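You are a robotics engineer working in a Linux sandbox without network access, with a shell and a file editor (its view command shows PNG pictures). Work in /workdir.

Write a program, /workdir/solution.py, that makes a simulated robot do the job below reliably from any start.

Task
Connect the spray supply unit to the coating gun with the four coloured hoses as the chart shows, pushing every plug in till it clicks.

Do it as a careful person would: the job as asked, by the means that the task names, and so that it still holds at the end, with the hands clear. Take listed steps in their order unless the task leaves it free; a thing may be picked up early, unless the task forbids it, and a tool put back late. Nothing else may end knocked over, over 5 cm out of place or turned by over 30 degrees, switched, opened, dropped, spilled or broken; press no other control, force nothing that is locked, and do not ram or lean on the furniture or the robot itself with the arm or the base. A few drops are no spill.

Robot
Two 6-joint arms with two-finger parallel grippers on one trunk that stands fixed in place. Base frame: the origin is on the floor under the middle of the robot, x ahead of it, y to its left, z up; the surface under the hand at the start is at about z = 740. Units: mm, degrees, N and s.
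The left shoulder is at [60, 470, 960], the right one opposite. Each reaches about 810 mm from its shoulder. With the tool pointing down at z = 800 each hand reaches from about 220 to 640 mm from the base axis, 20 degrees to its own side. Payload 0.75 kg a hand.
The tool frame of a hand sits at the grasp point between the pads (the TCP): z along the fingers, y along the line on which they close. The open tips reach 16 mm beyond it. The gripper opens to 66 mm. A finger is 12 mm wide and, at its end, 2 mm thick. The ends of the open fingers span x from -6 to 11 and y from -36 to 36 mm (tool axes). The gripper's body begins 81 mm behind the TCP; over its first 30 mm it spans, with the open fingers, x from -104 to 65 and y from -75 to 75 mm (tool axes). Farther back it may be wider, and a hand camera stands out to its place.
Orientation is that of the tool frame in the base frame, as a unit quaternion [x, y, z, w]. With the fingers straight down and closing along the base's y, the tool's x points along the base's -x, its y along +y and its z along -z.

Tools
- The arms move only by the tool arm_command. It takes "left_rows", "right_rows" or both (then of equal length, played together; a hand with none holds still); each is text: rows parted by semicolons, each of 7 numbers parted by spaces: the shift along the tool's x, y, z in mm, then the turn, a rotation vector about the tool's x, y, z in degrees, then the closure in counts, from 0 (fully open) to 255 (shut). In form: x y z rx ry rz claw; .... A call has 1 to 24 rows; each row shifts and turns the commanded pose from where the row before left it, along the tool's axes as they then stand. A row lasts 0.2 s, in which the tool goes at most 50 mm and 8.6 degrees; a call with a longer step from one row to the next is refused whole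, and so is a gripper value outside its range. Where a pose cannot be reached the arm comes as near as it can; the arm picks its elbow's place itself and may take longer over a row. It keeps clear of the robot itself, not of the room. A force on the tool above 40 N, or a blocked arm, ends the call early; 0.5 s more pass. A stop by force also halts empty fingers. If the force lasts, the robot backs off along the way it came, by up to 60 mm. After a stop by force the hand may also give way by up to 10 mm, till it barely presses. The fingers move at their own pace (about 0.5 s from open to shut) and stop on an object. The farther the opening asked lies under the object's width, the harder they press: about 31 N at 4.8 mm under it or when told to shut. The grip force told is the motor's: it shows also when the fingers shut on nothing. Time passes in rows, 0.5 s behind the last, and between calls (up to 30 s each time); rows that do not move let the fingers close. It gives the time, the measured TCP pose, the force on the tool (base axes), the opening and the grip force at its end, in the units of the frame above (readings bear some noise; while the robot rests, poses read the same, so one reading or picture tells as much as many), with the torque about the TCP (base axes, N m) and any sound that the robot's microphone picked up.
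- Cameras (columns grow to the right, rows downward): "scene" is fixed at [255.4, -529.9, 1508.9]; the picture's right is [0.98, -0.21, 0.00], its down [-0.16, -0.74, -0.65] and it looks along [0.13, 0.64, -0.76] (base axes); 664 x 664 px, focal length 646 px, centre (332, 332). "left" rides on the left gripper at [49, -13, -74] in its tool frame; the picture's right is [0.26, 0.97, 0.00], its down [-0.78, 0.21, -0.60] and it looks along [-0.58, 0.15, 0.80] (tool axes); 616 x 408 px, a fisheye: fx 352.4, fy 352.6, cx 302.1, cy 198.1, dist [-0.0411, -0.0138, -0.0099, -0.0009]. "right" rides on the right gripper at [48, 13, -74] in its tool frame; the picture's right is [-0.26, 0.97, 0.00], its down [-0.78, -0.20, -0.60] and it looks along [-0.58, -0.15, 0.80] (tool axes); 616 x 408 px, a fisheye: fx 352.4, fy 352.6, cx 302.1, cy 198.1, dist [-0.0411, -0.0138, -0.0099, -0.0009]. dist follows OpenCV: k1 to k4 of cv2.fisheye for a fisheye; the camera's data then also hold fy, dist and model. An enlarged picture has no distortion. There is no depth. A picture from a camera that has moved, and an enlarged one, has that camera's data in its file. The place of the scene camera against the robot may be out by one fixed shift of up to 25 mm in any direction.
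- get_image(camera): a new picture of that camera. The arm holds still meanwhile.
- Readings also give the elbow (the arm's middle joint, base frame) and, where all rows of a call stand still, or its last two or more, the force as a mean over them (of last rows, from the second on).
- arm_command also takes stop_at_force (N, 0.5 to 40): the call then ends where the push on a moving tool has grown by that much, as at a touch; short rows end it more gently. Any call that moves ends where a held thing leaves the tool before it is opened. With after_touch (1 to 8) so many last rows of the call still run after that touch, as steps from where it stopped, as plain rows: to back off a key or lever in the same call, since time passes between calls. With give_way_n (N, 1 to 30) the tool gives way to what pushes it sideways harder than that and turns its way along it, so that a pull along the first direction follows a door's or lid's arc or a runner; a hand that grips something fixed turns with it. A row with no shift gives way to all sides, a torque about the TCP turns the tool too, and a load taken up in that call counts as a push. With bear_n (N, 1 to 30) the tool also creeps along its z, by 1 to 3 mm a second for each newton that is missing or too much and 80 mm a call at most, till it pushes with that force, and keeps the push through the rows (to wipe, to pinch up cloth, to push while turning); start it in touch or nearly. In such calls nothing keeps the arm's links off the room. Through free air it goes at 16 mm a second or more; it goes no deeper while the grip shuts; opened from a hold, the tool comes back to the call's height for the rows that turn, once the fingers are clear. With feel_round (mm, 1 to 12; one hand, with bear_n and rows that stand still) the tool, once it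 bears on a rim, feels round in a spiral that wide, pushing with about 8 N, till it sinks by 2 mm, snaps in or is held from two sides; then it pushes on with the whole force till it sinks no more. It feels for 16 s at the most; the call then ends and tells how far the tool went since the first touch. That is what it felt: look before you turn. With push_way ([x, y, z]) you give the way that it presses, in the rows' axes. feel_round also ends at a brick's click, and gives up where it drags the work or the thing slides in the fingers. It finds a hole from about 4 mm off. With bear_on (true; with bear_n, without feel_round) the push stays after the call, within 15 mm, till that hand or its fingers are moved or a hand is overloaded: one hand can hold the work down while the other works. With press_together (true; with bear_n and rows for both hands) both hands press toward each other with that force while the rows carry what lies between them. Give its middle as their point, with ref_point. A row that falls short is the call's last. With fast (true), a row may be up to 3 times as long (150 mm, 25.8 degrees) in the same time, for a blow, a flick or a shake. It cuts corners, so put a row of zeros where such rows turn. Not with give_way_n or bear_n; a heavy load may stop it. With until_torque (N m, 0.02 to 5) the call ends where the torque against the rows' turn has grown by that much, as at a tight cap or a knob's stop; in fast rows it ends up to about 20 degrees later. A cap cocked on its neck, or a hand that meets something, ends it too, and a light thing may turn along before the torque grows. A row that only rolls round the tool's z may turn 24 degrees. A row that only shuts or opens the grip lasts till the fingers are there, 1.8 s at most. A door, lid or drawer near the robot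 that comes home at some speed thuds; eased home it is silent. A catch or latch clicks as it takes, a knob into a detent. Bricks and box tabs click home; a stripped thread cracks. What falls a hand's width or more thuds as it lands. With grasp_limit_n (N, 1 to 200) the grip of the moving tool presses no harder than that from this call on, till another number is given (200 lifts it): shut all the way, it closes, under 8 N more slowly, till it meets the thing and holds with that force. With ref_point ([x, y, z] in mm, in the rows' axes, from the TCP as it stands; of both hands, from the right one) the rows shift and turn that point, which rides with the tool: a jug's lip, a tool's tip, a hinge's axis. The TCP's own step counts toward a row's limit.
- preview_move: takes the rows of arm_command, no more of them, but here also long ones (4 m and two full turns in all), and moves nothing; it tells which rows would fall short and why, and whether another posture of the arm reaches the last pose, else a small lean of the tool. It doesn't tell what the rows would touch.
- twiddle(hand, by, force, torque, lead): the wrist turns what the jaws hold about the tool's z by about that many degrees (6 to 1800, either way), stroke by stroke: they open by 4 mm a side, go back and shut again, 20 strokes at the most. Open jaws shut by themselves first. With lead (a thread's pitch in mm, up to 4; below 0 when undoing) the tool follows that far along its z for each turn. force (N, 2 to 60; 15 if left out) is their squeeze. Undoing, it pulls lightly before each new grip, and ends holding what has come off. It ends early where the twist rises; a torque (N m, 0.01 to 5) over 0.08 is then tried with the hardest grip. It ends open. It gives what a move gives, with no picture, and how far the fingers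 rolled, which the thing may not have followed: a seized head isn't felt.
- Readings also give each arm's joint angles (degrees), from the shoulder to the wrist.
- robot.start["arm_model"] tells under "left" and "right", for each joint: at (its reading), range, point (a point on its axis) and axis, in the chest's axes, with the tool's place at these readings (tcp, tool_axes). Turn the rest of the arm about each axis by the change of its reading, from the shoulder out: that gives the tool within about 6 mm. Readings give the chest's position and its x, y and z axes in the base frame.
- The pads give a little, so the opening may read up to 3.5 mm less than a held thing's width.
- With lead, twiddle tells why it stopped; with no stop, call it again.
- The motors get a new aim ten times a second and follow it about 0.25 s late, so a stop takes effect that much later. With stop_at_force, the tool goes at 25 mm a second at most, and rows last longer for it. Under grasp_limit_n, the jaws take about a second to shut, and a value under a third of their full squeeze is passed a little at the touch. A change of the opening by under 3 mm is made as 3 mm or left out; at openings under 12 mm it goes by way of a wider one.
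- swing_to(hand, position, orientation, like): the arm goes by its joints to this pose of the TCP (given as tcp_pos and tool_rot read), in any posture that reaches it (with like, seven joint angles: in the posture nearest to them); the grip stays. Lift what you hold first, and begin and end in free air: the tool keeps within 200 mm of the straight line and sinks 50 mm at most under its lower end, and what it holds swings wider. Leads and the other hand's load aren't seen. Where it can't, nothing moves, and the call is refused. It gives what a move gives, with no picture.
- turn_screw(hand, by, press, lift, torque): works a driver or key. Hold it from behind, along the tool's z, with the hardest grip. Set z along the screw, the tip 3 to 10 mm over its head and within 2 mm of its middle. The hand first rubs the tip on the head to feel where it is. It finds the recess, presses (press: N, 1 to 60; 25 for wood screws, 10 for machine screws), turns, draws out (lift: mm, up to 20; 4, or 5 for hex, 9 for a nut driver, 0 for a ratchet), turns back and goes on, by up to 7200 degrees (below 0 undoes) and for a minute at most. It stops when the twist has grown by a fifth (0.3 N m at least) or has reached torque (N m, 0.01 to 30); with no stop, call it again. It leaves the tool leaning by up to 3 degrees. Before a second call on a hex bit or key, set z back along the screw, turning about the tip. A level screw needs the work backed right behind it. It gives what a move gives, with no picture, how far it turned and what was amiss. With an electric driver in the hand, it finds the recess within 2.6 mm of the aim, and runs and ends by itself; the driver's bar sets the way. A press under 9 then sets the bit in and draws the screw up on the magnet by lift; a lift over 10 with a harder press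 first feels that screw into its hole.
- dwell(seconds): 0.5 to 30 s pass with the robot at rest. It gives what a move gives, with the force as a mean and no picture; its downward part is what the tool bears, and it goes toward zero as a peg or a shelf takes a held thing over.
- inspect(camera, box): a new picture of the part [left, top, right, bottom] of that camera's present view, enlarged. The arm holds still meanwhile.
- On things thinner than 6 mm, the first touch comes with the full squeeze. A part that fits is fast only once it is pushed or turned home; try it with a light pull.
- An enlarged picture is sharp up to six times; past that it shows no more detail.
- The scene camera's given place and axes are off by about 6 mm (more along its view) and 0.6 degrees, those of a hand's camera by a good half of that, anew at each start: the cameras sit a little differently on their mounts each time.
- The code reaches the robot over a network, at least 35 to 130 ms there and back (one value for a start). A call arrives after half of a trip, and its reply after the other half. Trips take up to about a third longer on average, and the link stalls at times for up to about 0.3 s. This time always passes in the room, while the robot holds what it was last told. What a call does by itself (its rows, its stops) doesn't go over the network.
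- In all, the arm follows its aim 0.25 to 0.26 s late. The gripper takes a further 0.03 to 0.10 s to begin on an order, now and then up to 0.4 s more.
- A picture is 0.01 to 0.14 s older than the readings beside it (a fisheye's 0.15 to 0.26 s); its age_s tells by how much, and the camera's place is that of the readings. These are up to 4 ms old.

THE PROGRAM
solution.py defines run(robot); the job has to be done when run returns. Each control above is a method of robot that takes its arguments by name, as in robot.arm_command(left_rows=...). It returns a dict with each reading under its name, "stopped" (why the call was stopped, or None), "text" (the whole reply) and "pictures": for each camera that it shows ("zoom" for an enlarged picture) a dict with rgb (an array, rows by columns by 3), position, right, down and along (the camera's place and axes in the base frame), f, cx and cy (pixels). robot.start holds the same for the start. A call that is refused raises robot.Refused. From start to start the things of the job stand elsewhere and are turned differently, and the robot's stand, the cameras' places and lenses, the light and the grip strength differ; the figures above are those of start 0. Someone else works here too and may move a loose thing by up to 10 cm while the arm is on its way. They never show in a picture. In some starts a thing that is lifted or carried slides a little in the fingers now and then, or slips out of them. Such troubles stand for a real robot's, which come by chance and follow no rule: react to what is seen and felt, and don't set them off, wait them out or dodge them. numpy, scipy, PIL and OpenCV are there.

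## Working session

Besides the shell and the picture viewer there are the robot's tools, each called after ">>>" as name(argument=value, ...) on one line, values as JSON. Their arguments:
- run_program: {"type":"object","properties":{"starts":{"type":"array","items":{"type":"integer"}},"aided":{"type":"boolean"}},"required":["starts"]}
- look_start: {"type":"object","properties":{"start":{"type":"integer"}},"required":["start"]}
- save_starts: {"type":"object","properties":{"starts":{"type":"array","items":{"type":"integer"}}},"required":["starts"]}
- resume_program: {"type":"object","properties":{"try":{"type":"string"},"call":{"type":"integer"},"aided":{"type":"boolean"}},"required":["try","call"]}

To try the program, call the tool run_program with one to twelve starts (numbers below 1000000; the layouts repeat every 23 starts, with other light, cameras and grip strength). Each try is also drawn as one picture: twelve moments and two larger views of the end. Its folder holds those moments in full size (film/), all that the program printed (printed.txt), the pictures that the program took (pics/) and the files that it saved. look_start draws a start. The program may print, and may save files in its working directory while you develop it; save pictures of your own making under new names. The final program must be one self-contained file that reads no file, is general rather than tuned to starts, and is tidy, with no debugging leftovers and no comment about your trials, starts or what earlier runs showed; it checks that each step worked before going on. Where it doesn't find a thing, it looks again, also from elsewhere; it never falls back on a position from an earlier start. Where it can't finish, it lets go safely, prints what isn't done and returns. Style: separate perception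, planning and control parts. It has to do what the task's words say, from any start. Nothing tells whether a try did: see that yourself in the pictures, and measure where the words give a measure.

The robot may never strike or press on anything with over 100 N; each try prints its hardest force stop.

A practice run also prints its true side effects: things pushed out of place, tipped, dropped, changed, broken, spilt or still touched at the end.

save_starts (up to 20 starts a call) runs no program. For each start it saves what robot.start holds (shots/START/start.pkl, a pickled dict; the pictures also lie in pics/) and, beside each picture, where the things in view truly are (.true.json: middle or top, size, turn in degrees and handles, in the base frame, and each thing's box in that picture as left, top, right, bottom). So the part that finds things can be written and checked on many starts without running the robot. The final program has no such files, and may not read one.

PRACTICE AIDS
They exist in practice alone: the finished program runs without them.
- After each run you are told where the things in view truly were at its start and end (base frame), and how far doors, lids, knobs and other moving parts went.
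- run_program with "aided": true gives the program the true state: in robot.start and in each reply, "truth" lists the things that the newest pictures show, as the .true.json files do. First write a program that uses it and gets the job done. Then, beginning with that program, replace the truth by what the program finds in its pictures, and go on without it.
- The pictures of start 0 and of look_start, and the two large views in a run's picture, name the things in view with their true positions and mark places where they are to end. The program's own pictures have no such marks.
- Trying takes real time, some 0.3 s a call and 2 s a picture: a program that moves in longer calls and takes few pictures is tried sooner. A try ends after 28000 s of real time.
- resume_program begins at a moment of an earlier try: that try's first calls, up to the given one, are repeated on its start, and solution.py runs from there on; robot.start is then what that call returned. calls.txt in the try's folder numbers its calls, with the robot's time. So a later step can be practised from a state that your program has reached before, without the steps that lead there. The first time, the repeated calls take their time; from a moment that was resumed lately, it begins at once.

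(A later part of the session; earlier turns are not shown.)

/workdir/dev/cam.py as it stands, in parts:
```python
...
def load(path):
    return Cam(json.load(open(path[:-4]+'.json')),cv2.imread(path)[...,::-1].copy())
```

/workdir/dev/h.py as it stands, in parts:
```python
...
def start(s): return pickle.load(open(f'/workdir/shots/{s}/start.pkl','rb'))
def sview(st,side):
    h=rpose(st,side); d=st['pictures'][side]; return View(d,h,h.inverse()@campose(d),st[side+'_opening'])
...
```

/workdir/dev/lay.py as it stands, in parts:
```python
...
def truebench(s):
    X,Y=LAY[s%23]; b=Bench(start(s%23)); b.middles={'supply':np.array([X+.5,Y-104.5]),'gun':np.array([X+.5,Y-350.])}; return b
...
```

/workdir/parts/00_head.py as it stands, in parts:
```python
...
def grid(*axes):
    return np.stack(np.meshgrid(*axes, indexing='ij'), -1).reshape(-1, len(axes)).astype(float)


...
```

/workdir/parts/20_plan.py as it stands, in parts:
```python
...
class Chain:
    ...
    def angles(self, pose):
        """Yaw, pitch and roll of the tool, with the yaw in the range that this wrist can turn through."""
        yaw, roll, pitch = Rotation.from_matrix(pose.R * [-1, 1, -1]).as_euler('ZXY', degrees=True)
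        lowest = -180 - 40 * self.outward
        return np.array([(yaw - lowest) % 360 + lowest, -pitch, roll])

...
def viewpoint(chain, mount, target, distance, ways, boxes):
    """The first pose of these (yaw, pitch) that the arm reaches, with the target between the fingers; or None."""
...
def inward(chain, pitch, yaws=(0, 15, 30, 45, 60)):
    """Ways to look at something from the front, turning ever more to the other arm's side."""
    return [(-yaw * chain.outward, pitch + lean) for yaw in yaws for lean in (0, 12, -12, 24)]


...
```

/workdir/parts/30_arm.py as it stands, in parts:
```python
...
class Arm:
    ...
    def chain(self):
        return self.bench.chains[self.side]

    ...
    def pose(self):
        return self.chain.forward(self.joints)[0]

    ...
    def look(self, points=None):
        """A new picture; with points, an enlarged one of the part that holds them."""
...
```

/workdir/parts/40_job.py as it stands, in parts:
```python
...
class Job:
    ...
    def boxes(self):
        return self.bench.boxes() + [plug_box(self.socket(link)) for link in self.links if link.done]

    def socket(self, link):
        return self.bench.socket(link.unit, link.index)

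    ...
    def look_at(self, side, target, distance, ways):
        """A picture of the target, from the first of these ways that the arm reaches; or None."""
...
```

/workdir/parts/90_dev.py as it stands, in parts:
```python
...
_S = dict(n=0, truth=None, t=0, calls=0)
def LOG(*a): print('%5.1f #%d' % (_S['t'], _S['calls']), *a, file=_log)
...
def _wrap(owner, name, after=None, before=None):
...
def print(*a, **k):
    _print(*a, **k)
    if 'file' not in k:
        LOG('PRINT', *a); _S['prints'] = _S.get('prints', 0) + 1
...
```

```bash
cd /workdir; cat parts/30_arm.py; cat parts/90_dev.py
```

```text
# ======================================================================================================
# Control
# ======================================================================================================

class Setback(Exception):
    """A step did not work out."""


def pose_in(reply, side):
    return Pose(np.array(reply[f'{side}_tcp_pos'], float), Rotation.from_quat(reply[f'{side}_tool_rot']).as_matrix())


def camera_in(picture):
    axes = np.transpose([picture['right'], picture['down'], picture['along']])
    return Pose(np.array(picture['position'], float), Rotation.from_matrix(axes).as_matrix())


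class Lags:
    """How far each joint trails its command: by a sag, and by friction against the way it last went."""

    def __init__(self):
        self.values = np.array([[0, -0.45, 0.05, 0, 0, 0], [0.22, 1.15, 0.5, 0.22, 0.22, 0.2]]).T
        self.doubts = np.tile(np.diag([0.3, 0.15]) ** 2, (6, 1, 1))

    def expected(self, ways):
        return self.values[:, 0] + ways * self.values[:, 1]

    def learn(self, seen, ways, travel):
        """A Kalman filter for each joint."""
        self.doubts += np.diag([0.02, 0.008]) ** 2 * (1 + travel / 3)
        for k in np.flatnonzero(ways):
            slope = np.array([1, ways[k]])
            gain = self.doubts[k] @ slope / (slope @ self.doubts[k] @ slope + 0.1 ** 2)
            self.values[k] += gain * np.clip(seen[k] - slope @ self.values[k], -1, 1)
            self.doubts[k] -= np.outer(gain, slope @ self.doubts[k])
        self.values[:, 1] = self.values[:, 1].clip(0.05)


class Arm:
    """One arm with its gripper and camera. Poses are the true ones, as far as the bench knows them."""
    STIFFNESS = 2.8  # of a joint, in N m per degree

    def __init__(self, robot, side, bench):
        self.robot, self.side, self.bench = robot, side, bench
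        self.lags = Lags()
        self.sounds = []
        self.take_in(robot.start)
        self.command, self.asked_opening = self.read, FULL_OPENING
        self.given_mount = self.mount = self.read.inverse() @ camera_in(robot.start['pictures'][side])

    @property
    def chain(self):
        return self.bench.chains[self.side]

    @property
    def pose(self):
        return self.chain.forward(self.joints)[0]

    def command_for(self, joints):
        return self.chain.given.forward(joints)[0]

    def take_in(self, reply):
        self.read = pose_in(reply, self.side)
        self.joints = self.chain.given.solve(self.read, np.array(reply[f'{self.side}_joint angles'])[Chain.MOVING])[0]
        self.opening = reply[f'{self.side}_opening']
        self.force = np.array(reply[f'{self.side}_force'])
        self.stopped = reply['stopped']
        self.sounds += re.findall(r'heard: (.*)', reply['text'])

    def view_of(self, picture):
        joints = self.chain.given.solve(camera_in(picture) @ self.given_mount.inverse(), self.joints)[0]
        return View(picture, self.chain.forward(joints)[0], self.mount, self.opening, joints)

    def look(self, points=None):
        """A new picture; with points, an enlarged one of the part that holds them."""
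        if points is None:
            return self.view_of(self.robot.get_image(camera=self.side)['pictures'][self.side])
        whole = View(self.robot.start['pictures'][self.side], self.pose, self.mount, self.opening)
        pixels, size = whole.project(points), np.array(whole.rgb.shape[1::-1])
        half = np.clip(np.ptp(pixels, axis=0).max() / 2, 52, size.min() / 2 - 1)
        middle = np.clip((pixels.min(0) + pixels.max(0)) / 2, half, size - half)
        box = [int(value) for value in (*(middle - half), *(middle + half))]
        return self.view_of(self.robot.inspect(camera=self.side, box=box)['pictures']['zoom'])

    def rows(self, start, commands, longest=45.0, widest=8.3):
        claw = round(255 * (1 - self.asked_opening / FULL_OPENING))
        rows = []
        for before, command in zip([start, *commands], commands):
            step = before.inverse() @ command
            count = int(max(np.linalg.norm(step.p) / longest, np.linalg.norm(turn_of(step.R)) / widest)) + 1
            part = turn_of(step.R) / count
            rows += [' '.join(f'{value:.3f}' for value in (*step.p @ turn(k * part) / count, *part)) + f' {claw}'
                     for k in range(count)]
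        return rows

    def send(self, commands):
        """Commands these poses, a row each, and holds the last for one more."""
        rows, self.command = self.rows(self.command, [*commands, commands[-1]]), commands[-1]
        for first in range(0, len(rows), 24):
            self.take_in(self.robot.arm_command(**{f'{self.side}_rows': ';'.join(rows[first:first + 24])}))
            if self.stopped:
                self.command = self.read
                return

    def course(self, stops, stride):
        """The commands that take the hand through these poses: each joint is led by as much as it is going to trail.

        Also returns each joint's last angle, and how far it goes since it last turns back.
        """
        stops, joints = [self.pose, *stops], self.joints
        runs, commands = np.zeros(6), []
        for pose in (pose for a, b in zip(stops, stops[1:]) for pose in self.chain.between(a, b, stride)):
            last, (joints, _) = joints, self.chain.solve(pose, joints)
            step = joints - last
            runs = np.where(step * runs >= 0, runs + step, np.where(np.abs(step) > 0.04, step, runs))
            commands.append(self.command_for(joints + self.lags.expected(np.sign(runs) * (np.abs(runs) > 0.04))))
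        return commands, joints, runs

    def can_go(self, *stops):
        """Whether the robot would let the hand get to the last of these poses."""
        commands = self.course(stops, 60.0)[0]
        rows = self.rows(self.command, commands[::-(len(commands) // 20 + 1)][::-1], 500, 90)
        return not re.search(rf'row {len(rows)}\b', self.robot.preview_move(**{f'{self.side}_rows': ';'.join(rows)})['text'])

    def move(self, *stops, stride=30.0):
        before = self.joints
        commands, joints, runs = self.course(stops, stride)
        self.send(commands)
        if self.stopped:
            raise Setback(f'the {self.side} arm was stopped: {self.stopped}')
        ways = np.sign(runs) * (np.abs(runs) > 0.04)
        seen = self.chain.given.solve(self.command, joints)[0] - self.joints
        if np.abs(seen - self.lags.expected(ways)).max() > 2.5:
            self.relax()
            if np.linalg.norm(self.pose.p - stops[-1].p) > 25:
                raise Setback(f'the {self.side} arm did not get to its place')
            return
        moved, direct = self.joints - before, np.abs(joints - before - runs) < 0.01
        went = np.where(direct & (np.abs(moved) > 0.06), np.sign(moved), ways * (direct | (np.abs(runs) > 0.5)))
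        self.lags.learn(seen, went, np.abs(moved).sum())

    def reach(self, pose, within, point=np.zeros(3)):
        """Goes slowly to the pose, and corrects till the point (in the tool frame) is that near its place."""
        for _ in range(4):
            self.move(pose, stride=10.0)
            miss = np.linalg.norm(self.pose.place(point) - pose.place(point))
            if miss < within:
                return
        if miss > within + 3:
            raise Setback(f'the {self.side} arm did not get to its place')

    def push(self, pose, point, force, spare):
        """Aims the point (in the tool frame) at its place in the pose, and pushes it ahead with the force.

        With spare, shoulder and elbow only bear the load: if they moved, their friction would swamp the force reading.
        """
        hand, slopes = self.chain.forward(self.joints)
        slopes[:3] += np.cross(slopes[3:].T, hand.R @ point).T / Chain.HAND_LENGTH
        weights, free = np.array([1, 1, 1, 0.25, 0.25, 0.25]), np.array([1, not spare, not spare, 1, 1, 1])
        solver = np.linalg.pinv(slopes * free * weights[:, None]) * weights
        step = solver @ np.r_[pose.place(point) - hand.place(point), Chain.HAND_LENGTH * np.radians(turn_of(pose.R @ hand.R.T))]
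        ways = np.clip(3000 * solver[:, 0], -1, 1) * np.sign(force)
        give = slopes[0] * force / 1000 / self.STIFFNESS
        self.send([self.command_for(self.joints + np.degrees(step) + self.lags.expected(ways) + give)])

    def travel(self, goal, boxes):
        self.move(*route(self.chain, self.pose, goal, max(self.opening, self.asked_opening), boxes))

    def grip(self, opening):
        self.asked_opening = opening
        self.send([self.command] * 2)

    def relax(self):
        """Takes the push off the joints."""
        self.send([self.command_for(self.joints + self.lags.expected(0))])

    def heard(self, sound):
        return any(sound in each for each in self.sounds)


# ---- development hooks
import pickle, time, traceback, os
np.set_printoptions(suppress=True, precision=1, linewidth=200)
_log = open('log.txt', 'w', buffering=1)
_S = dict(n=0, truth=None, t=0, calls=0)
def LOG(*a): print('%5.1f #%d' % (_S['t'], _S['calls']), *a, file=_log)
def _dots(im, uv, col=(255, 0, 255), r=1.2):
    for u in np.reshape(uv, (-1, 2)):
        if np.abs(u).max() < 5000: cv2.circle(im, (int(round(u[0] * 16)), int(round(u[1] * 16))), int(r * 16), col, -1, cv2.LINE_AA, 4)
    return im
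def _im(v):
    if '_dbg' not in v.picture:
        v.picture['_dbg'] = v.rgb[..., ::-1].copy()
    return v.picture['_dbg']
def _save(v): cv2.imwrite('v%03d.jpg' % v.picture.get('_n', 0), _im(v)[::-1, ::-1])
def _tr(v, colour, p):
    t = v.picture.get('_truth')
    if isinstance(t, dict): t = t.get('things', t)
    c = [o for o in t or [] if o['name'] == colour + ' hose plug']
    if not c: return ''
    o = min(c, key=lambda o: np.linalg.norm(np.array(o['centre']) - p))
    return 'TRUE %s yaw %s tilt %s ERR %s' % (o['centre'], o['yaw'] + 90, o['tilt'], p - o['centre'])
def _wrap(owner, name, after=None, before=None):
    get = owner.__getitem__ if isinstance(owner, dict) else lambda n: getattr(owner, n)
    f = get(name)
    def g(*a, **k):
        if before: before(*a, **k)
        r = f(*a, **k)
        if after: after(r, *a, **k)
        return r
    if isinstance(owner, dict): owner[name] = g
    else: setattr(owner, name, g)
def _plug(r, v, colour, prior, *a):
    p, su, ma = r; loc = v.hand.inverse() @ p
    LOG('  fit_plug v%d' % v.picture.get('_n', 0), colour, p.p, 'head %.1f tilt %.1f' % (p.heading, np.degrees(np.arcsin(p.R[2, 0]))), 'moved', p.p - prior.p, 'inhand', loc.p, 'pitch %.1f sup %.2f match %.2f' % (np.degrees(np.arcsin(loc.R[2, 0])), su, ma), _tr(v, colour, p.p))
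    _dots(_im(v), v.project(p.place(plug_outline(v, p)[:, :3]))); _save(v)
def _plugs(r, v, colour, *a):
    for p, m in r:
        LOG('  found v%d' % v.picture.get('_n', 0), colour, p.p, 'head %.0f match %.2f' % (p.heading, m), _tr(v, colour, p.p))
        _dots(_im(v), v.project(p.place(np.array([[x, 0, 0.] for x in (0, 10, 20, 25, 30)]))), (0, 255, 255))
    _save(v)
def _ring(r, v, guess, radius, spread, *a):
    if spread[0] == 6: LOG('  fit_ring v%d' % v.picture.get('_n', 0), r[0], 'guess', guess, 'sup %.2f' % r[1])
    v.picture['_sup'] = max(v.picture.get('_sup', 0), r[1]); _S['sup'] = v.picture['_sup']
    if spread[0] < 6 and r[1] < v.picture['_sup']: return
    _dots(_im(v), v.project(arc(r[0], radius, Y_AXIS, Z_AXIS, np.arange(0, 360, 15))[:, :3]), (255, 0, 0)); _save(v)
def _rings(r, v, *a):
    _dots(_im(v), v.project(r), (0, 255, 0), 2); _save(v)
def _clut(r, v, *a):
    _dots(_im(v), v.project(r), (0, 128, 255), .6); _save(v)
_G = globals()
_wrap(_G, 'fit_plug', _plug); _wrap(_G, 'find_plugs', _plugs); _wrap(_G, 'fit_ring', _ring); _wrap(_G, 'find_rings', _rings); _wrap(_G, 'clutter', _clut)
_wrap(_G, 'socket_row', lambda r, v, u: LOG('  row', u, np.reshape(r, (-1, 3))[:, :2].ravel()))
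_wrap(_G, 'measure_mount', lambda r, v: LOG('  mount', r.p))
_wrap(_G, 'best_roll', None)
_wrap(Bench, 'add_rings', lambda r, b, *a: LOG('  bench', b.middles, a[0], a[3], 'off', b.chains[a[0]].given.rest - b.chains[a[0]].rest, (b.chains[a[0]].given.tool.inverse() @ b.chains[a[0]].tool).p))
def _mv(r, arm, *stops, **k):
    g = stops[-1]
    LOG(' ', arm.side[0], 'move', g.p, arm.chain.angles(g), 'err', arm.pose.p - g.p, turn_of(arm.pose.R @ g.R.T), 'F', arm.force, 'open', arm.opening)
_wrap(Arm, 'move', _mv)
def _push(r, arm, g, pt, f, spare):
    q = arm.chain.solve(g, arm.joints)[0]
    LOG(' ', arm.side[0], 'push', f, 'S' if spare else 'A', 'off', arm.pose.p - _S['home'].p, turn_of(arm.pose.R @ g.R.T), 'dq', np.round(10 * (arm.joints - q)), 'F', arm.force, arm.sounds, arm.stopped or '')
_wrap(Arm, 'push', _push)
_wrap(Arm, 'can_go', lambda r, arm, *s: r or LOG('  CANNOT GO', arm.side, s[-1].p, arm.chain.angles(s[-1]), _S['text'][:230]))
_raw = open('raw.txt', 'w', buffering=1)
def _take(r, arm, reply):
    if not hasattr(arm, 'command'): return
    c = arm.chain.given.solve(arm.command, arm.joints)[0]; sl = arm.chain.forward(arm.joints)[1]
    arm.tau = sl.T @ np.r_[arm.force / 1000, np.array(reply[arm.side + '_moment']) / Chain.HAND_LENGTH]
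    arm.dq = c - arm.joints
    _raw.write(' '.join([str(_S['calls']), '01'[arm.side == 'right'], '01'[bool(arm.stopped)]] + ['%.3f' % x for x in (*arm.joints, *arm.dq, *arm.tau, *arm.force)]) + '\n')
_wrap(Arm, 'take_in', _take)
_wrap(Arm, 'grip', lambda r, arm, o: LOG(' ', arm.side[0], 'grip', o, arm.opening))
_wrap(Arm, 'relax', lambda r, arm: LOG(' ', arm.side[0], 'relax', arm.pose.p, arm.force))
def _look(v, arm, *a):
    pickle.dump(({k: x for k, x in v.picture.items() if k not in ('_dbg', 'rgb')}, v.hand.p, v.hand.R, v.mount.p, v.mount.R, v.opening, arm.side, {k: m for k, m in arm.bench.middles.items()}), open('v%03d.pkl' % v.picture['_n'], 'wb'))
    cv2.imwrite('r%03d.png' % v.picture['_n'], v.rgb[..., ::-1]); _save(v)
_wrap(Arm, 'look', _look)
_wrap(Job, 'plan', lambda r, j, l, o: LOG('  plan', r.side, r.grasp, 'cost %.1f' % r.cost, r.plugs_in, len(o)))
_wrap(Job, 'connect', before=lambda j, l: LOG('CONNECT', l, l.tries))
_wrap(Job, 'push_home', before=lambda j, arm, grip, socket, roll: _S.update(home=plugging_pose(grip, socket, roll)) or LOG('  PUSH socket', socket, 'sup %.2f' % _S.get('sup', 0), 'vs bench', socket - min((j.socket(l) for l in j.links), key=lambda s: np.linalg.norm(s - socket)), 'roll %.0f' % roll, 'grip', grip.p, arm.chain.angles(grip)))
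_print = print
class _Cut(BaseException): pass
def print(*a, **k):
    _print(*a, **k)
    if 'file' not in k:
        LOG('PRINT', *a); _S['prints'] = _S.get('prints', 0) + 1
def _enc(o):
    if isinstance(o, _Robot): return ('@robot',)
    if isinstance(o, Bench) and _S.get('inb'): return ('@bench',)
    if isinstance(o, View): return None
    if isinstance(o, Chain): return ('@chain', o.side, o.rest, o.tool.p, o.tool.R)
    if type(o).__name__ in _G and type(o) is _G[type(o).__name__] and type(o).__module__ == Pose.__module__:
        return ('@obj', type(o).__name__, {k: _enc(v) for k, v in o.__dict__.items() if k != 'sightings'})
    if isinstance(o, dict): return {k: _enc(v) for k, v in o.items()}
    if isinstance(o, list): return [_enc(v) for v in o]
    return o
def _dec(o, robot):
    if isinstance(o, tuple) and o and isinstance(o[0], str):
        if o[0] == '@robot': return robot
        if o[0] == '@chain':
            c = Chain(robot.start, o[1]).corrected(np.zeros(12)); c.rest = o[2]; c.tool = Pose(o[3], o[4]); return c
        if o[0] == '@obj':
            x = object.__new__(_G[o[1]]); x.__dict__.update({k: _dec(v, robot) for k, v in o[2].items()}); return x
    if isinstance(o, dict): return {k: _dec(v, robot) for k, v in o.items()}
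    if isinstance(o, list): return [_dec(v, robot) for v in o]
    return o
def _dump(name):
    def f(job, *a):
        pickle.dump((name, _enc(job), _enc(list(a)), dict(_S, truth=None, home=None)), open('s%03d.pkl' % _S['calls'], 'wb'))
    return f
for _n in ('connect', 'push_home'): _wrap(Job, _n, before=_dump(_n))
def _load(robot, folder, call):
    name, job, args, S = pickle.load(open(f'/workdir/runs/{folder}/s{call:03d}.pkl', 'rb'))
    robot.start = pickle.load(open(f'/workdir/runs/{folder}/start.pkl', 'rb'))
    _S.update(calls=S['calls'], t=S['t'])
    job = _dec(job, robot); args = _dec(args, robot); job.bench.sightings = []
    for arm in job.arms.values(): arm.bench = job.bench
    return job, [job.arms[a.side] if isinstance(a, Arm) else a for a in args]
class _Robot:
    def __init__(s, r): s._r = r; s.start = r.start; s.Refused = r.Refused
    def __getattr__(s, name):
        def f(**k):
            if _S.get('prints', 0) >= MAXPRINT or time.time() - _S['t0'] > MAXTIME: raise _Cut()
            t = time.time()
            r = getattr(s._r, name)(**k); _S['calls'] += 1; _S['t'] = r.get('t', _S['t'])
            _T[name] = _T.get(name, np.zeros(2)) + [1, time.time() - t]
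            for p in (r.get('pictures') or {}).values():
                p['_n'] = _S['calls']; p['_truth'] = r.get('truth')
            _S['text'] = r['text']; h = re.findall(r'heard: .*', r['text'])
            if h or r.get('stopped'): LOG('   ', h, r.get('stopped'))
            return r
        return f
_run = run; _T = {}
MAXPRINT, MAXTIME = 5, 1500
def run(robot):
    _S['t0'] = time.time(); robot = _Robot(robot)
    try:
        if 'experiment' in _G: experiment(robot)
        else: _run(robot)
    except _Cut: _print('CUT')
    except Exception: _print(traceback.format_exc())
    if 'arm_model' in robot.start: pickle.dump({k: v for k, v in robot.start.items()}, open('start.pkl', 'wb'))
    _print('real %.0f s from %s, sim %.0f s, %d calls' % (time.time() - _S['t0'], time.strftime('%H:%M:%S', time.gmtime(_S['t0'])), _S['t'], _S['calls']), _T)
```

```bash
cd /workdir; cat parts/40_job.py; cat dev/mk.sh dev/lg.sh
```

```text
@dataclass(eq=False)
class Link:
    """One end of a hose, and the socket that it belongs in."""
    colour: str
    unit: str
    index: int
    place: np.ndarray  # where its plug was last seen, or is first looked for
    plug: Pose = None
    done: bool = False
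    tries: int = 0
    shifts: int = 0
    handicaps: dict = field(default_factory=lambda: {'left': 0.0, 'right': 0.0})

    def __str__(self):
        return f'{self.colour} hose to socket {self.index + 1} of the {self.unit} unit'


class Job:
    MOST_TRIES = 7

    def __init__(self, robot):
        self.robot = robot
        self.bench = Bench(robot.start)
        self.arms = {side: Arm(robot, side, self.bench) for side in ('left', 'right')}
        self.parked = set()
        self.links = []

    # ----- The room that the arms share

    def boxes(self):
        return self.bench.boxes() + [plug_box(self.socket(link)) for link in self.links if link.done]

    def socket(self, link):
        return self.bench.socket(link.unit, link.index)

    def park(self, arm):
        if arm.side not in self.parked:
            arm.travel(Pose(np.array([270, 500 * arm.chain.outward, 990.0]), tool_axes(0, 0)), self.boxes())
            self.parked.add(arm.side)

    def use(self, side):
        """The arm on this side, with the other one out of its way."""
        self.park(self.arms['left' if side == 'right' else 'right'])
        self.parked.discard(side)
        return self.arms[side]

    def look_at(self, side, target, distance, ways):
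        """A picture of the target, from the first of these ways that the arm reaches; or None."""
        hand = viewpoint(self.arms[side].chain, self.arms[side].mount, target, distance, ways, self.boxes())
        if hand is None:
            return None
        arm = self.use(side)
        arm.asked_opening = FULL_OPENING
        arm.travel(hand, self.boxes())
        return arm.look()

    def overlook(self, target, distance, pitch):
        """A picture of the target from the front, by the handier arm if it can take one; or None."""
        sides = sorted(self.arms, key=lambda side: (np.linalg.norm(self.arms[side].chain.shoulder - target)
                                                    + 120 * (side in self.parked)))
        views = (self.look_at(side, target, distance, inward(self.arms[side].chain, pitch)) for side in sides)
        return next(filter(None, views), None)

    # ----- Finding things

    def find_unit(self, side, unit):
        """Finds the unit's sockets from above and from the front, which also shows how the hand truly lies."""
        arm = self.arms[side]
        views = [arm.view_of(self.robot.start['pictures'][side])]
        arm.mount = measure_mount(views)
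        row = socket_row(arm.view_of(views[0].picture), unit)
        first = np.array([480, 230 if unit == 'supply' else 0, SOCKET_Z])
        targets = [first + shift * Y_AXIS for shift in (0, 110, -110, 220, -220, 55, -55, 165, -165, 0)]
        for target in targets:
            view = self.look_at(side, row.mean(0) if len(row) else target, 340, inward(arm.chain, 0))
            if view is not None:
                views.append(view)
                arm.mount = measure_mount(views)
                view = arm.view_of(view.picture)
            seen, row = len(row), [] if view is None else socket_row(view, unit)
            if len(row) == 4:
                self.bench.add_rings(side, view, unit, range(4), sharpened(view, row, unit))
                return self.calibrate(side, unit)
            if len(row) < seen:
                row = []
        raise Setback(f'the sockets of the {unit} unit were not found')

    def calibrate(self, side, unit):
        """Sights the unit's sockets from several ways, which shows how the arm's joints truly stand."""
        for distance, pitch, yaws in ((215, 25, (0, 15, 30)), (240, 10, (60, 45, 30)), (240, 10, (-55, -40, -25, -10))):
            view = self.look_at(side, self.bench.socket(unit, 1.5), distance, inward(self.arms[side].chain, pitch, yaws))
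            if view is not None:
                indices, rings = known_rings(view, self.bench.socket(unit, np.arange(4)))
                if len(rings) > 1:
                    self.bench.add_rings(side, view, unit, indices, sharpened(view, rings, unit))

    def note_plugs(self, view, links):
        """Gives each plug in the view to the open link of its colour that expects one nearest to it."""
        face = min(x for x, _ in self.bench.middles.values())
        for colour in {link.colour for link in links}:
            ends = [link for link in self.links if link.colour == colour and not link.done]
            for plug, _ in find_plugs(view, colour, self.boxes(), lambda places: np.abs(places[:, 0] - face + 120) < 190)[::-1]:
                link = min(ends, key=lambda end: np.linalg.norm(end.place - plug.p))
                if link in links:
                    link.plug = plug
        for link in links:
            link.place = link.place if link.plug is None else link.plug.p

    def survey(self, links):
        """Looks over the table till the plugs of these links are found, the likeliest places first."""
        (face, left), (_, right) = self.bench.middles['supply'], self.bench.middles['gun']
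        for pitch, start in ((-18, 235), (0, 300)):
            targets = [np.array([face - 110, y, TABLE]) for y in np.arange(left + start, right - 430, -130)]
            while targets and (missing := [link for link in links if link.plug is None]):
                target = targets.pop(np.argmin([min(abs(link.place[1] - y) for link in missing) for _, y, _ in targets]))
                view = self.overlook(target, 330, pitch)
                if view is not None:
                    self.note_plugs(view, missing)

    # ----- Taking a plug

    def plan(self, link, obstacles):
        """How to take the link's plug: to plug it in, or else to lay it where that is easier."""
        boxes, plans = self.boxes(), []
        for arm in self.arms.values():
            plans += plugging_plans(arm.chain, link.plug, obstacles, self.socket(link), boxes)
            plans += shifting_plans(arm.chain, link.plug, obstacles, boxes)
        variety = np.random.default_rng(link.tries).uniform(0, 2 * (link.tries - link.shifts - 1), len(plans))
        costs = {plan: plan.cost + extra + 2 * (plan.side in self.parked) + (0 if plan.plugs_in else 9 + 6 * link.shifts)
                 for plan, extra in zip(plans, variety)}
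        while costs:
            plan = min(costs, key=lambda each: costs[each] + link.handicaps[each.side])
            del costs[plan]
            arm, above = self.arms[plan.side], backed(plan.hand, 70)
            if arm.chain.reaches(plan.hand) and arm.chain.reaches(above):
                if plan.side in self.parked or arm.can_go(above, backed(plan.hand, -4)):
                    return plan
                link.handicaps[plan.side] += 1.5
        raise Setback('there is no way to take the plug')

    def examine(self, link, plan):
        """Measures the link's plug from above, with the hand that is to take it. Returns what lies round it."""
        view = self.look_at(plan.side, link.plug.p, 195, downward(self.arms[plan.side].chain.angles(plan.hand)[0]))
        if view is None:
            link.handicaps[plan.side] += 10
            raise Setback('the plug cannot be seen from close by')
        link.plug = None
        self.note_plugs(view, [link])
        if link.plug is None:
            raise Setback('the plug is no longer where it was seen')
        self.measure(self.arms[plan.side].look(round_plug(link.plug, 20)), link, [3, 3, 1.5, 6, 5])
        return clutter(view, link.colour, link.plug, self.boxes())

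    def measure(self, view, link, spread):
        """Sharpens what is known of the plug's pose, if its outline is clear."""
        plug, support, match = fit_plug(view, link.colour, link.plug, spread, self.bench.boxes())
        if support > 0.45 and match > 0.3:
            link.plug, link.place = plug, plug.p
        elif best_match(view, link.colour, link.plug, [1.5, 1.5, 1, 2, 2, 0.1])[1] < 0.35:
            link.plug = None
            raise Setback('the plug is not where it was expected')

    def pick(self, arm, link, grasp):
        """Takes the plug and lifts it. Returns the hand's pose in the plug's frame."""
        def hand():
            return lying(link.plug.p, link.plug.heading) @ grasp.hand

        arm.asked_opening = grasp.opening
        arm.move(*route(arm.chain, arm.pose, backed(hand(), 70), grasp.opening + 10, self.boxes()), backed(hand(), 36))
        self.measure(arm.look(round_plug(link.plug, 20)), link, [3, 3, 2.5, 2.5, 3])
        arm.reach(backed(hand(), 18), 2.0)
        arm.reach(backed(hand(), grasp.rise), 2.2)
        if grasp.rise > 0.8:
            arm.grip(grasp.width + 1)
            arm.move(hand())
        grip = replace(grasp, skew=0, pitch=grasp.pitch - link.plug.tilt, roll=0).hand
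        link.plug = None
        arm.grip(0)
        self.check_hold(arm, grasp.on_hose)
        arm.move(backed(arm.pose, 55))
        self.check_hold(arm, grasp.on_hose)
        return grip

    @staticmethod
    def check_hold(arm, on_hose=False):
        low, high = (2.5, 9) if on_hose else (12, 19.5)
        if not low < arm.opening < high:
            raise Setback(f'the fingers are {arm.opening:.0f} mm apart, so they do not hold the plug')

    def held(self, view, link, grip):
        """The hand's pose in the frame of the plug that it holds, as the view shows it."""
        plug, support, match = fit_plug(view, link.colour, view.hand @ grip.inverse(), [4, 0.7, 3, 3, 8])
        if support < 0.4:
            raise Setback('the plug has moved too far in the fingers')
        axis = plug.R[:, 0]
        side = unit_vector(np.cross(axis, view.hand.R[:, 2]))
        return Pose(plug.p, np.c_[axis, side, np.cross(axis, side)]).inverse() @ view.hand

    def put_down(self, arm, link, spot, grasp):
        hand = backed(spot @ grasp.hand, grasp.rise + 3)
        arm.travel(backed(hand, 30), self.boxes())
        arm.reach(hand, 3.0)
        link.place = spot.p
        self.let_go(arm, grasp.opening)

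    def let_go(self, arm, opening):
        arm.grip(opening)
        arm.move(backed(arm.pose, 70))

    # ----- Plugging in

    def sight(self, arm, link, socket, grip, within):
        """A picture of the held plug before its socket, the hold on the plug, and a test for what the plug hides."""
        self.check_hold(arm)
        around = socket + grid([0], [-1, 1], [-1, 1]) * (within + 13)
        view = arm.look(np.vstack([around, round_plug(arm.pose @ grip.inverse(), 5)]))
        grip = self.held(view, link, grip)
        return view, grip, behind_plug(view, view.hand @ grip.inverse())

    def find_socket(self, arm, link, grip, roll):
        """Carries the plug to its socket. Returns the socket's place and the hold on the plug, as one picture shows them."""
        expected = self.socket(link)
        for aside in (5, -7, 17):
            arm.travel(plugging_pose(grip, expected - aside * Y_AXIS * arm.chain.outward, roll, 45), self.boxes())
            view, grip, hidden = self.sight(arm, link, expected, grip, 16)
            for guess in find_rings(view, expected, (26, 26), hidden):
                socket, support = fit_ring(view, guess, RING_RADIUS[link.unit], [6, 6, 6], hidden)
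                if support > 0.3 and np.abs(guess - expected).max() <= 16:
                    return socket, grip
        raise Setback('the socket was not seen')

    def plug_in(self, arm, link, grip):
        grip = self.held(arm.look(round_plug(arm.pose @ grip.inverse(), 8)), link, grip)
        roll, cost = best_roll(arm.chain, grip, self.socket(link), self.boxes())
        if cost > 40:
            raise Setback('the plug lies badly in the fingers')
        socket, grip = self.find_socket(arm, link, grip, roll)
        for _ in range(4):
            arm.move(plugging_pose(grip, socket, roll, 28), stride=10.0)
            view, grip, hidden = self.sight(arm, link, socket, grip, 6)
            ring, support = max((fit_ring(view, socket + shift, RING_RADIUS[link.unit], [3, 6, 6], hidden)
                                 for shift in grid([0], [0, -2, 2], [0, -2, 2])), key=lambda fit: fit[1])
            socket = ring if support > 0.35 else socket
            if self.push_home(arm, grip, socket, roll):
                link.done = True
                return self.let_go(arm, 26)
        raise Setback('the plug did not click in')

    def push_home(self, arm, grip, socket, roll):
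        """Sets the plug's tip into the socket and pushes ever harder. Returns whether it clicked; if not, it is out again."""
        home, plug = plugging_pose(grip, socket, roll), grip.local(np.zeros(3))

        def short():
            return home.place(plug)[0] - arm.pose.place(plug)[0]

        arm.move(plugging_pose(grip, socket, roll, 15), stride=5.0)
        arm.move(plugging_pose(grip, socket, roll, 6.5), stride=3.0)
        arm.sounds.clear()
        spare = False
        for force in (7, 13, 18, 23, 27, 31, 35):
            spare = spare or np.linalg.norm(arm.force) > 25
            arm.push(home.shifted(-min(short() - 0.7, 6) * X_AXIS), plug, force, spare)
            if arm.stopped or arm.heard('snap') or (force > 20 and short() > 7):
                break
        arm.relax()
        if arm.heard('snap'):
            return True
        for force in (12, 20, 28, 34):
            if short() < 5.5:
                arm.push(home.shifted(-(short() + 1) * X_AXIS), plug, -force, True)
        return False

    # ----- The whole job

    def prepare(self, link):
        """Finds the link's plug, and settles on a plan with the hand that has looked at it last."""
        if link.plug is None:
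            self.survey([link])
        if link.plug is None:
            raise Setback('the plug was not found')
        plan = self.plan(link, np.zeros((0, 3)))
        for _ in range(3):
            side = plan.side
            plan = self.plan(link, self.examine(link, plan))
            if plan.side == side:
                return plan
        raise Setback('neither hand can take the plug')

    def connect(self, link):
        plan = self.prepare(link)
        arm, socket = self.arms[plan.side], self.socket(link)
        spot = lying([max(link.plug.p[0], socket[0] - 190), link.plug.p[1], TABLE + HEX_RADIUS], link.plug.heading)
        if not plan.plugs_in:
            link.shifts += 1
            overview = self.look_at(plan.side, np.array([socket[0] - 110, link.place[1], TABLE]), 330, inward(arm.chain, -18))
            spot = overview and plan_spot(self.bench.chains.values(), arm.chain, link.plug, plan.grasp, overview, socket,
                                          self.boxes())
            if spot is None:
                raise Setback('there is no better place for the plug')
        try:
            grip = self.pick(arm, link, plan.grasp)
            if plan.plugs_in:
                self.plug_in(arm, link, grip)
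            else:
                self.put_down(arm, link, spot, plan.grasp)
                link.plug = spot
        except Setback:
            self.recover(arm, link, spot, plan.grasp)
            raise

    def recover(self, arm, link, spot, grasp):
        """Lays down what the hand holds, and takes the hand up."""
        if arm.asked_opening == 0 and arm.opening > 2 and arm.pose.p[2] > TABLE + 35:
            with suppress(Setback):
                arm.move(arm.pose.shifted(-np.clip(arm.pose.p[0] - self.socket(link)[0] + 60, 0, 45) * X_AXIS))
                return self.put_down(arm, link, spot, grasp)
        link.place = np.array([*arm.pose.p[:2], TABLE])
        self.let_go(arm, grasp.opening)

    def next_link(self, links):
        """Plugs near the sockets go first, before other hoses can come to lie on them."""
        def lateness(link):
            away = np.abs(link.place - self.bench.socket(link.unit, 3 if link.unit == 'supply' else 0))
            return 0.7 * away[0] + away[1] + 150 * max(link.tries - 1, 0)
        return min(links, key=lateness)

    def work(self):
        self.find_unit('left', 'supply')
        self.find_unit('right', 'gun')
        for colour, indices in {'blue': (0, 2), 'yellow': (1, 0), 'red': (2, 3), 'white': (3, 1)}.items():
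            for unit, index, outward in zip(('supply', 'gun'), indices, (105, -150)):
                self.links.append(Link(colour, unit, index, np.array([*self.bench.middles[unit] + [-110, outward], TABLE])))
        for unit in ('supply', 'gun'):
            self.survey([link for link in self.links if link.unit == unit])
            while links := [link for link in self.links if link.unit == unit and not link.done and link.tries < self.MOST_TRIES]:
                link = self.next_link(links)
                link.tries += 1
                try:
                    self.connect(link)
                except Setback as setback:
                    print(f'{link}: {setback}')


def run(robot):
    job = Job(robot)
    try:
        job.work()
    except Setback as setback:
        print(f'Given up: {setback}')
    for arm in job.arms.values():
        job.park(arm)
    for link in job.links:
        if not link.done:
            print(f'Not done: {link}')
#!/bin/bash
cd /workdir
if [ "$1" = final ]; then cat parts/[0-8]*.py > solution.py; else cat parts/[0-9]*.py > solution.py; fi
python3 -m py_compile solution.py && wc -l solution.py
#!/bin/bash
# lg.sh run from to : compact log
awk -v a=$2 -v b=$3 '{n=substr($2,2)+0} n>=a && n<=b' /workdir/runs/$1/log.txt | sed -E 's/^ *[0-9.]+ //; s/ +/ /g; s/\[ /[/g; s/ \]/]/g; s/\. / /g; s/\.\]/]/g; s/ \(the readings are.*//; s/Grasp\(skew=([^,]*), pitch=([^,]*), roll=([^,]*), along=([^,]*), opening=([^)]*)\)/G(\1,\2,\3,\4,\5)/; s/the force on the tool passed its limit/force/' | cut -c1-${W:-190}
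```

```bash
cd /workdir; grep -rh -i "preview\|fall short\|would" runs/021_start2/*.txt runs/020_start2/*.txt 2>/dev/null | cut -c1-260 | sort | uniq -c | sort -rn | head -12; ls runs/021_start2 | head; dev/mk.sh
```

```text
calls.txt
film
film.png
log.txt
pics
printed.txt
r034.png
r051.png
r059.png
r074.png
1578 solution.py
```

```bash
cd /workdir; head -c 1500 runs/021_start2/printed.txt; head -20 runs/021_start2/calls.txt | cut -c1-300; head -c 1500 runs/020_start2/printed.txt; grep -l preview runs/*/calls.txt
```

```text
real 203 s from 14:54:07, sim 123 s, 103 calls {'arm_command': array([ 55. , 153.4]), 'inspect': array([ 5. , 15.5]), 'get_image': array([11. , 32.1])}
1 5.1 s arm_command
2 7.2 s arm_command
3 7.3 s get_image
4 10.4 s arm_command
5 10.5 s get_image
6 15.1 s arm_command
7 19.3 s arm_command
8 19.4 s get_image
9 22.7 s arm_command
10 22.9 s get_image
11 27.5 s arm_command
12 30.4 s arm_command
13 30.5 s get_image
14 33.2 s arm_command
15 33.3 s get_image
16 39.1 s arm_command
17 39.2 s get_image
18 42.0 s arm_command
19 43.6 s arm_command
20 43.7 s inspect
real 134 s from 14:49:43, sim 104 s, 86 calls {'arm_command': array([38. , 97.2]), 'inspect': array([3. , 7.6]), 'get_image': array([13. , 27.2])}
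runs/004_start0/calls.txt
runs/018_start16/calls.txt
runs/019_start16/calls.txt
```

```bash
cd /workdir; grep -i -A3 "reach\|short" runs/019_start16/printed.txt runs/018_start16/printed.txt runs/019_start16/log.txt runs/004_start0/printed.txt | cut -c1-420 | head -30
```

```text
runs/018_start16/printed.txt:(248, 436, 760) 88 30 [ 36.   19.1 146.7 -40.6  39.5 161.3] stretch 230 left hand would fall short: row 1 (row 1: the arm would meet the robot's body; short by 24.0 mm and 3.0 degrees; no clear posture reaches the last pose from here; it does with the tool turned by [-10.0, 10.0, 5.0] degrees about the base axes) {'stopped': None, 'left hand would fall short': "row 1 (row 1: the arm would
runs/018_start16/printed.txt:(248, 436, 760) 88 22 [ 30.4  15.  149.6 -38.1  32.2 153.8] stretch 215 left hand would fall short: row 1 (row 1: the arm would meet the robot's body; short by 22.0 mm and 5.0 degrees; no clear posture reaches the last pose from here; it does with the tool turned by [-10.0, 10.0, 4.0] degrees about the base axes) 
runs/018_start16/printed.txt:(248, 436, 760) 88 15 [ 24.7  12.  151.7 -33.   25.9 143.7] stretch 205 left hand would fall short: row 1 (row 1: the arm would meet the robot's body; short by 18.0 mm and 7.0 degrees; no clear posture reaches the last pose from here; it does with the tool turned by [-10.0, 11.0, 3.0] degrees about the base axes) 
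runs/018_start16/printed.txt:(248, 436, 760) 88 0 [ 10.3   8.9 154.5   0.2  16.6  98.1] stretch 191 left hand would fall short: row 1 (row 1: the arm would meet the robot's body; short by 7.0 mm and 7.0 degrees; no clear posture reaches the last pose from here; it does with the tool turned by [-10.0, 11.0, 0.0] degrees about the base axes) 
runs/018_start16/printed.txt:(228, 436, 760) 88 15 [ 27.3  10.6 155.3 -34.2  24.5 147.8] stretch 187 left hand would fall short: row 1 (row 1: the arm would meet the robot's body; short by 30.0 mm and 11.0 degrees; no clear posture reaches the last pose from here; it does with the tool turned by [1.0, 14.0, 4.0] degrees about the base axes) 
runs/018_start16/printed.txt:(270, 436, 760) 88 30 [ 33.   20.4 143.  -40.9  40.8 157.9] stretch 248 every row is in reach {'stopped': None, 'every row is in reach': '', 'pictures': {}}
runs/018_start16/printed.txt:(248, 380, 760) 88 30 [ 45.8  21.8 139.1 -30.5  45.1 160.5] stretch 266 left hand would fall short: row 1 (row 1: the arm would meet the robot's body; short by 38.0 mm and 3.0 degrees; no clear posture reaches the last pose from here; it does with the tool turned by [-10.0, 10.0, 5.0] degrees about the base axes) 
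runs/018_start16/printed.txt:(248, 500, 760) 88 30 [ 20.8  17.3 152.9 -57.1  34.3 163.3] stretch 199 left hand would fall short: row 1 (row 1: the arm would meet the robot's body; short by 60.0 mm and 3.0 degrees; no clear posture reaches the last pose from here; it does with the tool turned by [-10.0, 10.0, 5.0] degrees about the base axes) 
runs/018_start16/printed.txt:(200, 400, 760) 88 15 [ 41.4  10.4 155.8 -27.1  25.9 155.1] stretch 184 left hand would fall short: row 1 (row 1: the arm would meet the robot's body; short by 49.0 mm and 12.0 degrees; no clear posture reaches the last pose from here; it does with the tool turned by [1.0, 29.0, 8.0] degrees about the base axes) 
runs/018_start16/printed.txt-real 2 s from 14:22:22, sim 182 s, 10 calls {'arm_command': array([1. , 0.7]), 'preview_move': array([9. , 1.7])}
--
runs/004_start0/printed.txt:every row is in reach dict_keys(['stopped', 'text', 'every row is in reach', 'truth', 'pictures'])
```

```bash
cd /workdir; ls shots | tr '\n' ' '; ls shots/0 shots/0/pics; python3 - <<'E'
import json
d=json.load(open('shots/0/pics/000_scene.true.json'))
t=d if isinstance(d,list) else d.get('things',d)
for o in t:
    if 'plug' not in o['name'] and 'hose' not in o['name']: print(o)
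E
cat dev/mont.py; cat dev/h.py; cat dev/lay.py | head -30
```

```text
0 1 10 11 12 13 14 15 16 17 18 19 2 20 21 22 23 24 3 4 5 6 7 8 9 shots/0:
pics
start.pkl

shots/0/pics:
000_left.json
000_left.png
000_left.true.json
000_right.json
000_right.png
000_right.true.json
000_scene.json
000_scene.png
000_scene.true.json
import sys,cv2,numpy as np
def mont(fs,out,cols=2,w=None,flip=False):
    ims=[]
    for f in fs:
        im=cv2.imread(f) if isinstance(f,str) else f
        if flip: im=np.ascontiguousarray(im[::-1,::-1])
        if w: im=cv2.resize(im,(w,int(im.shape[0]*w/im.shape[1])),interpolation=cv2.INTER_AREA if w<im.shape[1] else cv2.INTER_CUBIC)
        if isinstance(f,str): cv2.putText(im,f.split('/')[-1][:-4],(5,15),0,.5,(0,255,255),1)
        ims.append(im)
    W=max(i.shape[1] for i in ims); rows=[]
    for k in range(0,len(ims),cols):
        g=ims[k:k+cols]; H=max(i.shape[0] for i in g); r=np.zeros((H,W*cols,3),np.uint8)
        for j,i in enumerate(g): r[:i.shape[0],j*W:j*W+i.shape[1]]=i
        rows.append(r)
    cv2.imwrite(out,np.vstack(rows))
if __name__=='__main__':
    a=sys.argv[1:]
    mont(a[4:],a[0],int(a[1]),int(a[2]) or None,a[3]=='1')
"""dev helpers: load the parts as one namespace"""
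import sys,glob,pickle,json,time
sys.path.insert(0,'/workdir/dev')
for _f in sorted(glob.glob('/workdir/parts/[0-8]*.py')): exec(compile(open(_f).read(),_f,'exec'),globals())
from mont import mont
np.set_printoptions(suppress=True,precision=2,linewidth=220)
def rpose(rep,side): return Pose(np.array(rep[side+'_tcp_pos'],float),Rotation.from_quat(rep[side+'_tool_rot']).as_matrix())
def campose(d): return Pose(np.array(d['position'],float),Rotation.from_matrix(np.array([d['right'],d['down'],d['along']]).T).as_matrix())
def start(s): return pickle.load(open(f'/workdir/shots/{s}/start.pkl','rb'))
def sview(st,side):
    h=rpose(st,side); d=st['pictures'][side]; return View(d,h,h.inverse()@campose(d),st[side+'_opening'])
def dots(im,uv,col=(255,0,255),r=1.3):
    for u in np.reshape(uv,(-1,2)):
        if np.abs(u).max()<5000: cv2.circle(im,(int(round(u[0]*16)),int(round(u[1]*16))),int(r*16),col,-1,cv2.LINE_AA,4)
    return im
def bgr(v): return v.rgb[...,::-1].copy()
def rview(run,n):
    d,hp,hR,mp,mR,op,side,mid=pickle.load(open(f'/workdir/runs/{run}/v{n:03d}.pkl','rb'))
    d['rgb']=cv2.imread(f'/workdir/runs/{run}/r{n:03d}.png')[...,::-1].copy()
    v=View(d,Pose(hp,hR),Pose(mp,mR),op); v.side=side; v.bench=Bench(start(0)); v.bench.middles=mid; return v
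from h import *
LAY={0:(506,350),1:(506,250),2:(456,300),3:(506,350),4:(506,400),5:(456,400),6:(456,350),7:(456,300),8:(506,300),9:(456,300),10:(506,450),11:(556,350),12:(556,350),13:(506,350),14:(456,400),15:(506,250),16:(456,400),17:(506,250),18:(506,300),19:(456,300),20:(456,250),21:(506,300),22:(506,350)}
WIRE={'blue':(0,2),'yellow':(1,0),'red':(2,3),'white':(3,1)}
def truebench(s):
    X,Y=LAY[s%23]; b=Bench(start(s%23)); b.middles={'supply':np.array([X+.5,Y-104.5]),'gun':np.array([X+.5,Y-350.])}; return b
def trueplugs(s):
    th={}
    for f in glob.glob(f'/workdir/shots/{s}/pics/*.true.json'):
        for o in json.load(open(f))['things']:
            if 'plug' in o['name']: th[(o['name'].split()[0],tuple(o['centre']))]=o
    out=[]
    for (c,p),o in th.items():
        h=(o['yaw']+90+90)%180-90   # -90..90
        h=h if (np.sin(np.radians(h))>0)==(p[1]>100) else h+180
        out.append((c,lying(p,(h+180)%360-180)))
    return out
if __name__=='__main__':
  for s in range(23):
    st=start(s); b=truebench(s); ch={k:Chain(st,k) for k in ('left','right')}; row=[]
    for c,p in sorted(trueplugs(s),key=lambda t:(t[1].p[1]<100,t[0])):
        u='supply' if p.p[1]>100 else 'gun'; so=b.socket(u,WIRE[c][u=='gun'])
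        pl=[plan_plugging(k,p,np.zeros((0,3)),so,b.boxes()) for k in ch.values()]; pl=min([x for x in pl if x],key=lambda x:x.cost,default=None)
        f=lambda x:'%s(%d,%d,%d,%d)%.0f'%(x.side[0].upper(),x.grasp.skew,x.grasp.pitch,x.grasp.roll,x.grasp.along,x.cost) if x else 'NONE'
        t=c[0]+':'+f(pl)
        if pl is None or pl.cost>10:
            q=[plan_shifting(k,p,np.zeros((0,3)),b.boxes()) for k in ch.values()]; t+='>'+f(min([x for x in q if x],key=lambda x:x.cost,default=None))
        row.append(t)
    print(s,' '.join(row))
```

View /workdir/start0/pics/000_scene.png

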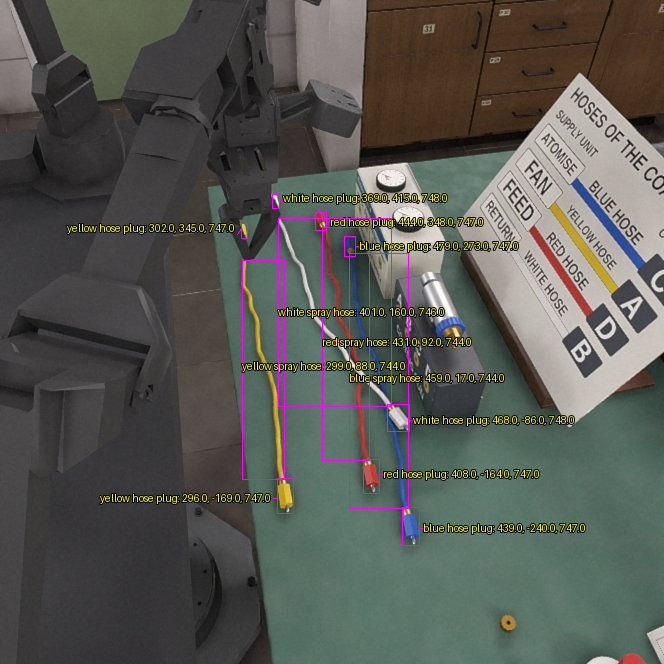

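```bash
cd /workdir; cat > parts/92_chartdata.py <<'E'
def _chart(r, job, side, unit):
    arm = job.arms[side]
    mid = job.bench.socket(unit, 1.5)
    v = job.look_at(side, mid + [0, 0, 15], 250, inward(arm.chain, 25))
    if v is not None:
        arm.look(mid + grid([0], [-100, 100], [0, 40])); LOG('FACE', unit, _S['calls'])
    t = np.array([mid[0] + 220, mid[1] - 125 * arm.chain.outward, 880])
    for d in (470, 430, 390):
        v = job.look_at(side, t, d, inward(arm.chain, 8))
        if v is not None:
            arm.look(t + grid([0], [-220, 220], [-100, 100])); LOG('CHART', side, d, _S['calls'], arm.pose.p, arm.chain.angles(arm.pose)); break
_wrap(Job, 'find_unit', _chart)
E
dev/mk.sh; cd dev; python3 - <<'E'
from lay import *
for s in (0,1,2,10,11,20):
    b=truebench(s)
    st=start(s)
    for side,unit in (('left','supply'),('right','gun')):
        ch=b.chains[side]; v=sview(st,side); mid=b.socket(unit,1.5)
        t=np.array([mid[0]+220,mid[1]-125*ch.outward,880])
        for d in (470,430,390):
            h=viewpoint(ch,v.mount,t,d,inward(ch,8),b.boxes())
            if h is not None: print(s,side,d,h.p,ch.angles(h),(h@v.mount).p); break
E
```

```text
1590 solution.py
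0 left 470 [ 377.21   61.2  1019.59] [ 0. 32.  0.] [ 296.74   49.59 1056.57]
0 right 470 [ 394.29    1.1  1018.51] [30. 32.  0.] [ 318.62  -28.03 1056.4 ]
1 left 470 [ 373.68   54.13 1019.1 ] [-15.  32.   0.] [ 292.88   62.15 1056.47]
1 right 470 [ 374.04   -8.24 1018.96] [15. 32.  0.] [ 292.69  -16.58 1056.02]
2 left 470 [ 326.75   11.95 1019.02] [ 0. 32.  0.] [ 246.82   -0.85 1056.6 ]
2 right 470 [ 323.6    42.04 1018.45] [15. 32.  0.] [ 242.55   33.52 1055.7 ]
10 left 470 [ 413.56  161.13 1088.2 ] [ 0. 20.  0.] [ 342.3   148.78 1141.04]
10 right 470 [ 437.71   19.17 1018.6 ] [45. 32.  0.] [ 372.01  -28.37 1056.18]
11 left 470 [ 428.01   62.18 1020.24] [ 0. 32.  0.] [ 347.1    48.67 1057.08]
11 right 470 [ 445.07    0.8  1019.14] [30. 32.  0.] [ 368.52  -27.8  1056.37]
20 left 470 [ 359.14   44.48 1088.66] [-15.  20.   0.] [ 287.36   49.79 1141.94]
20 right 470 [ 324.22   -8.44 1018.88] [15. 32.  0.] [ 242.67  -17.24 1055.81]
```

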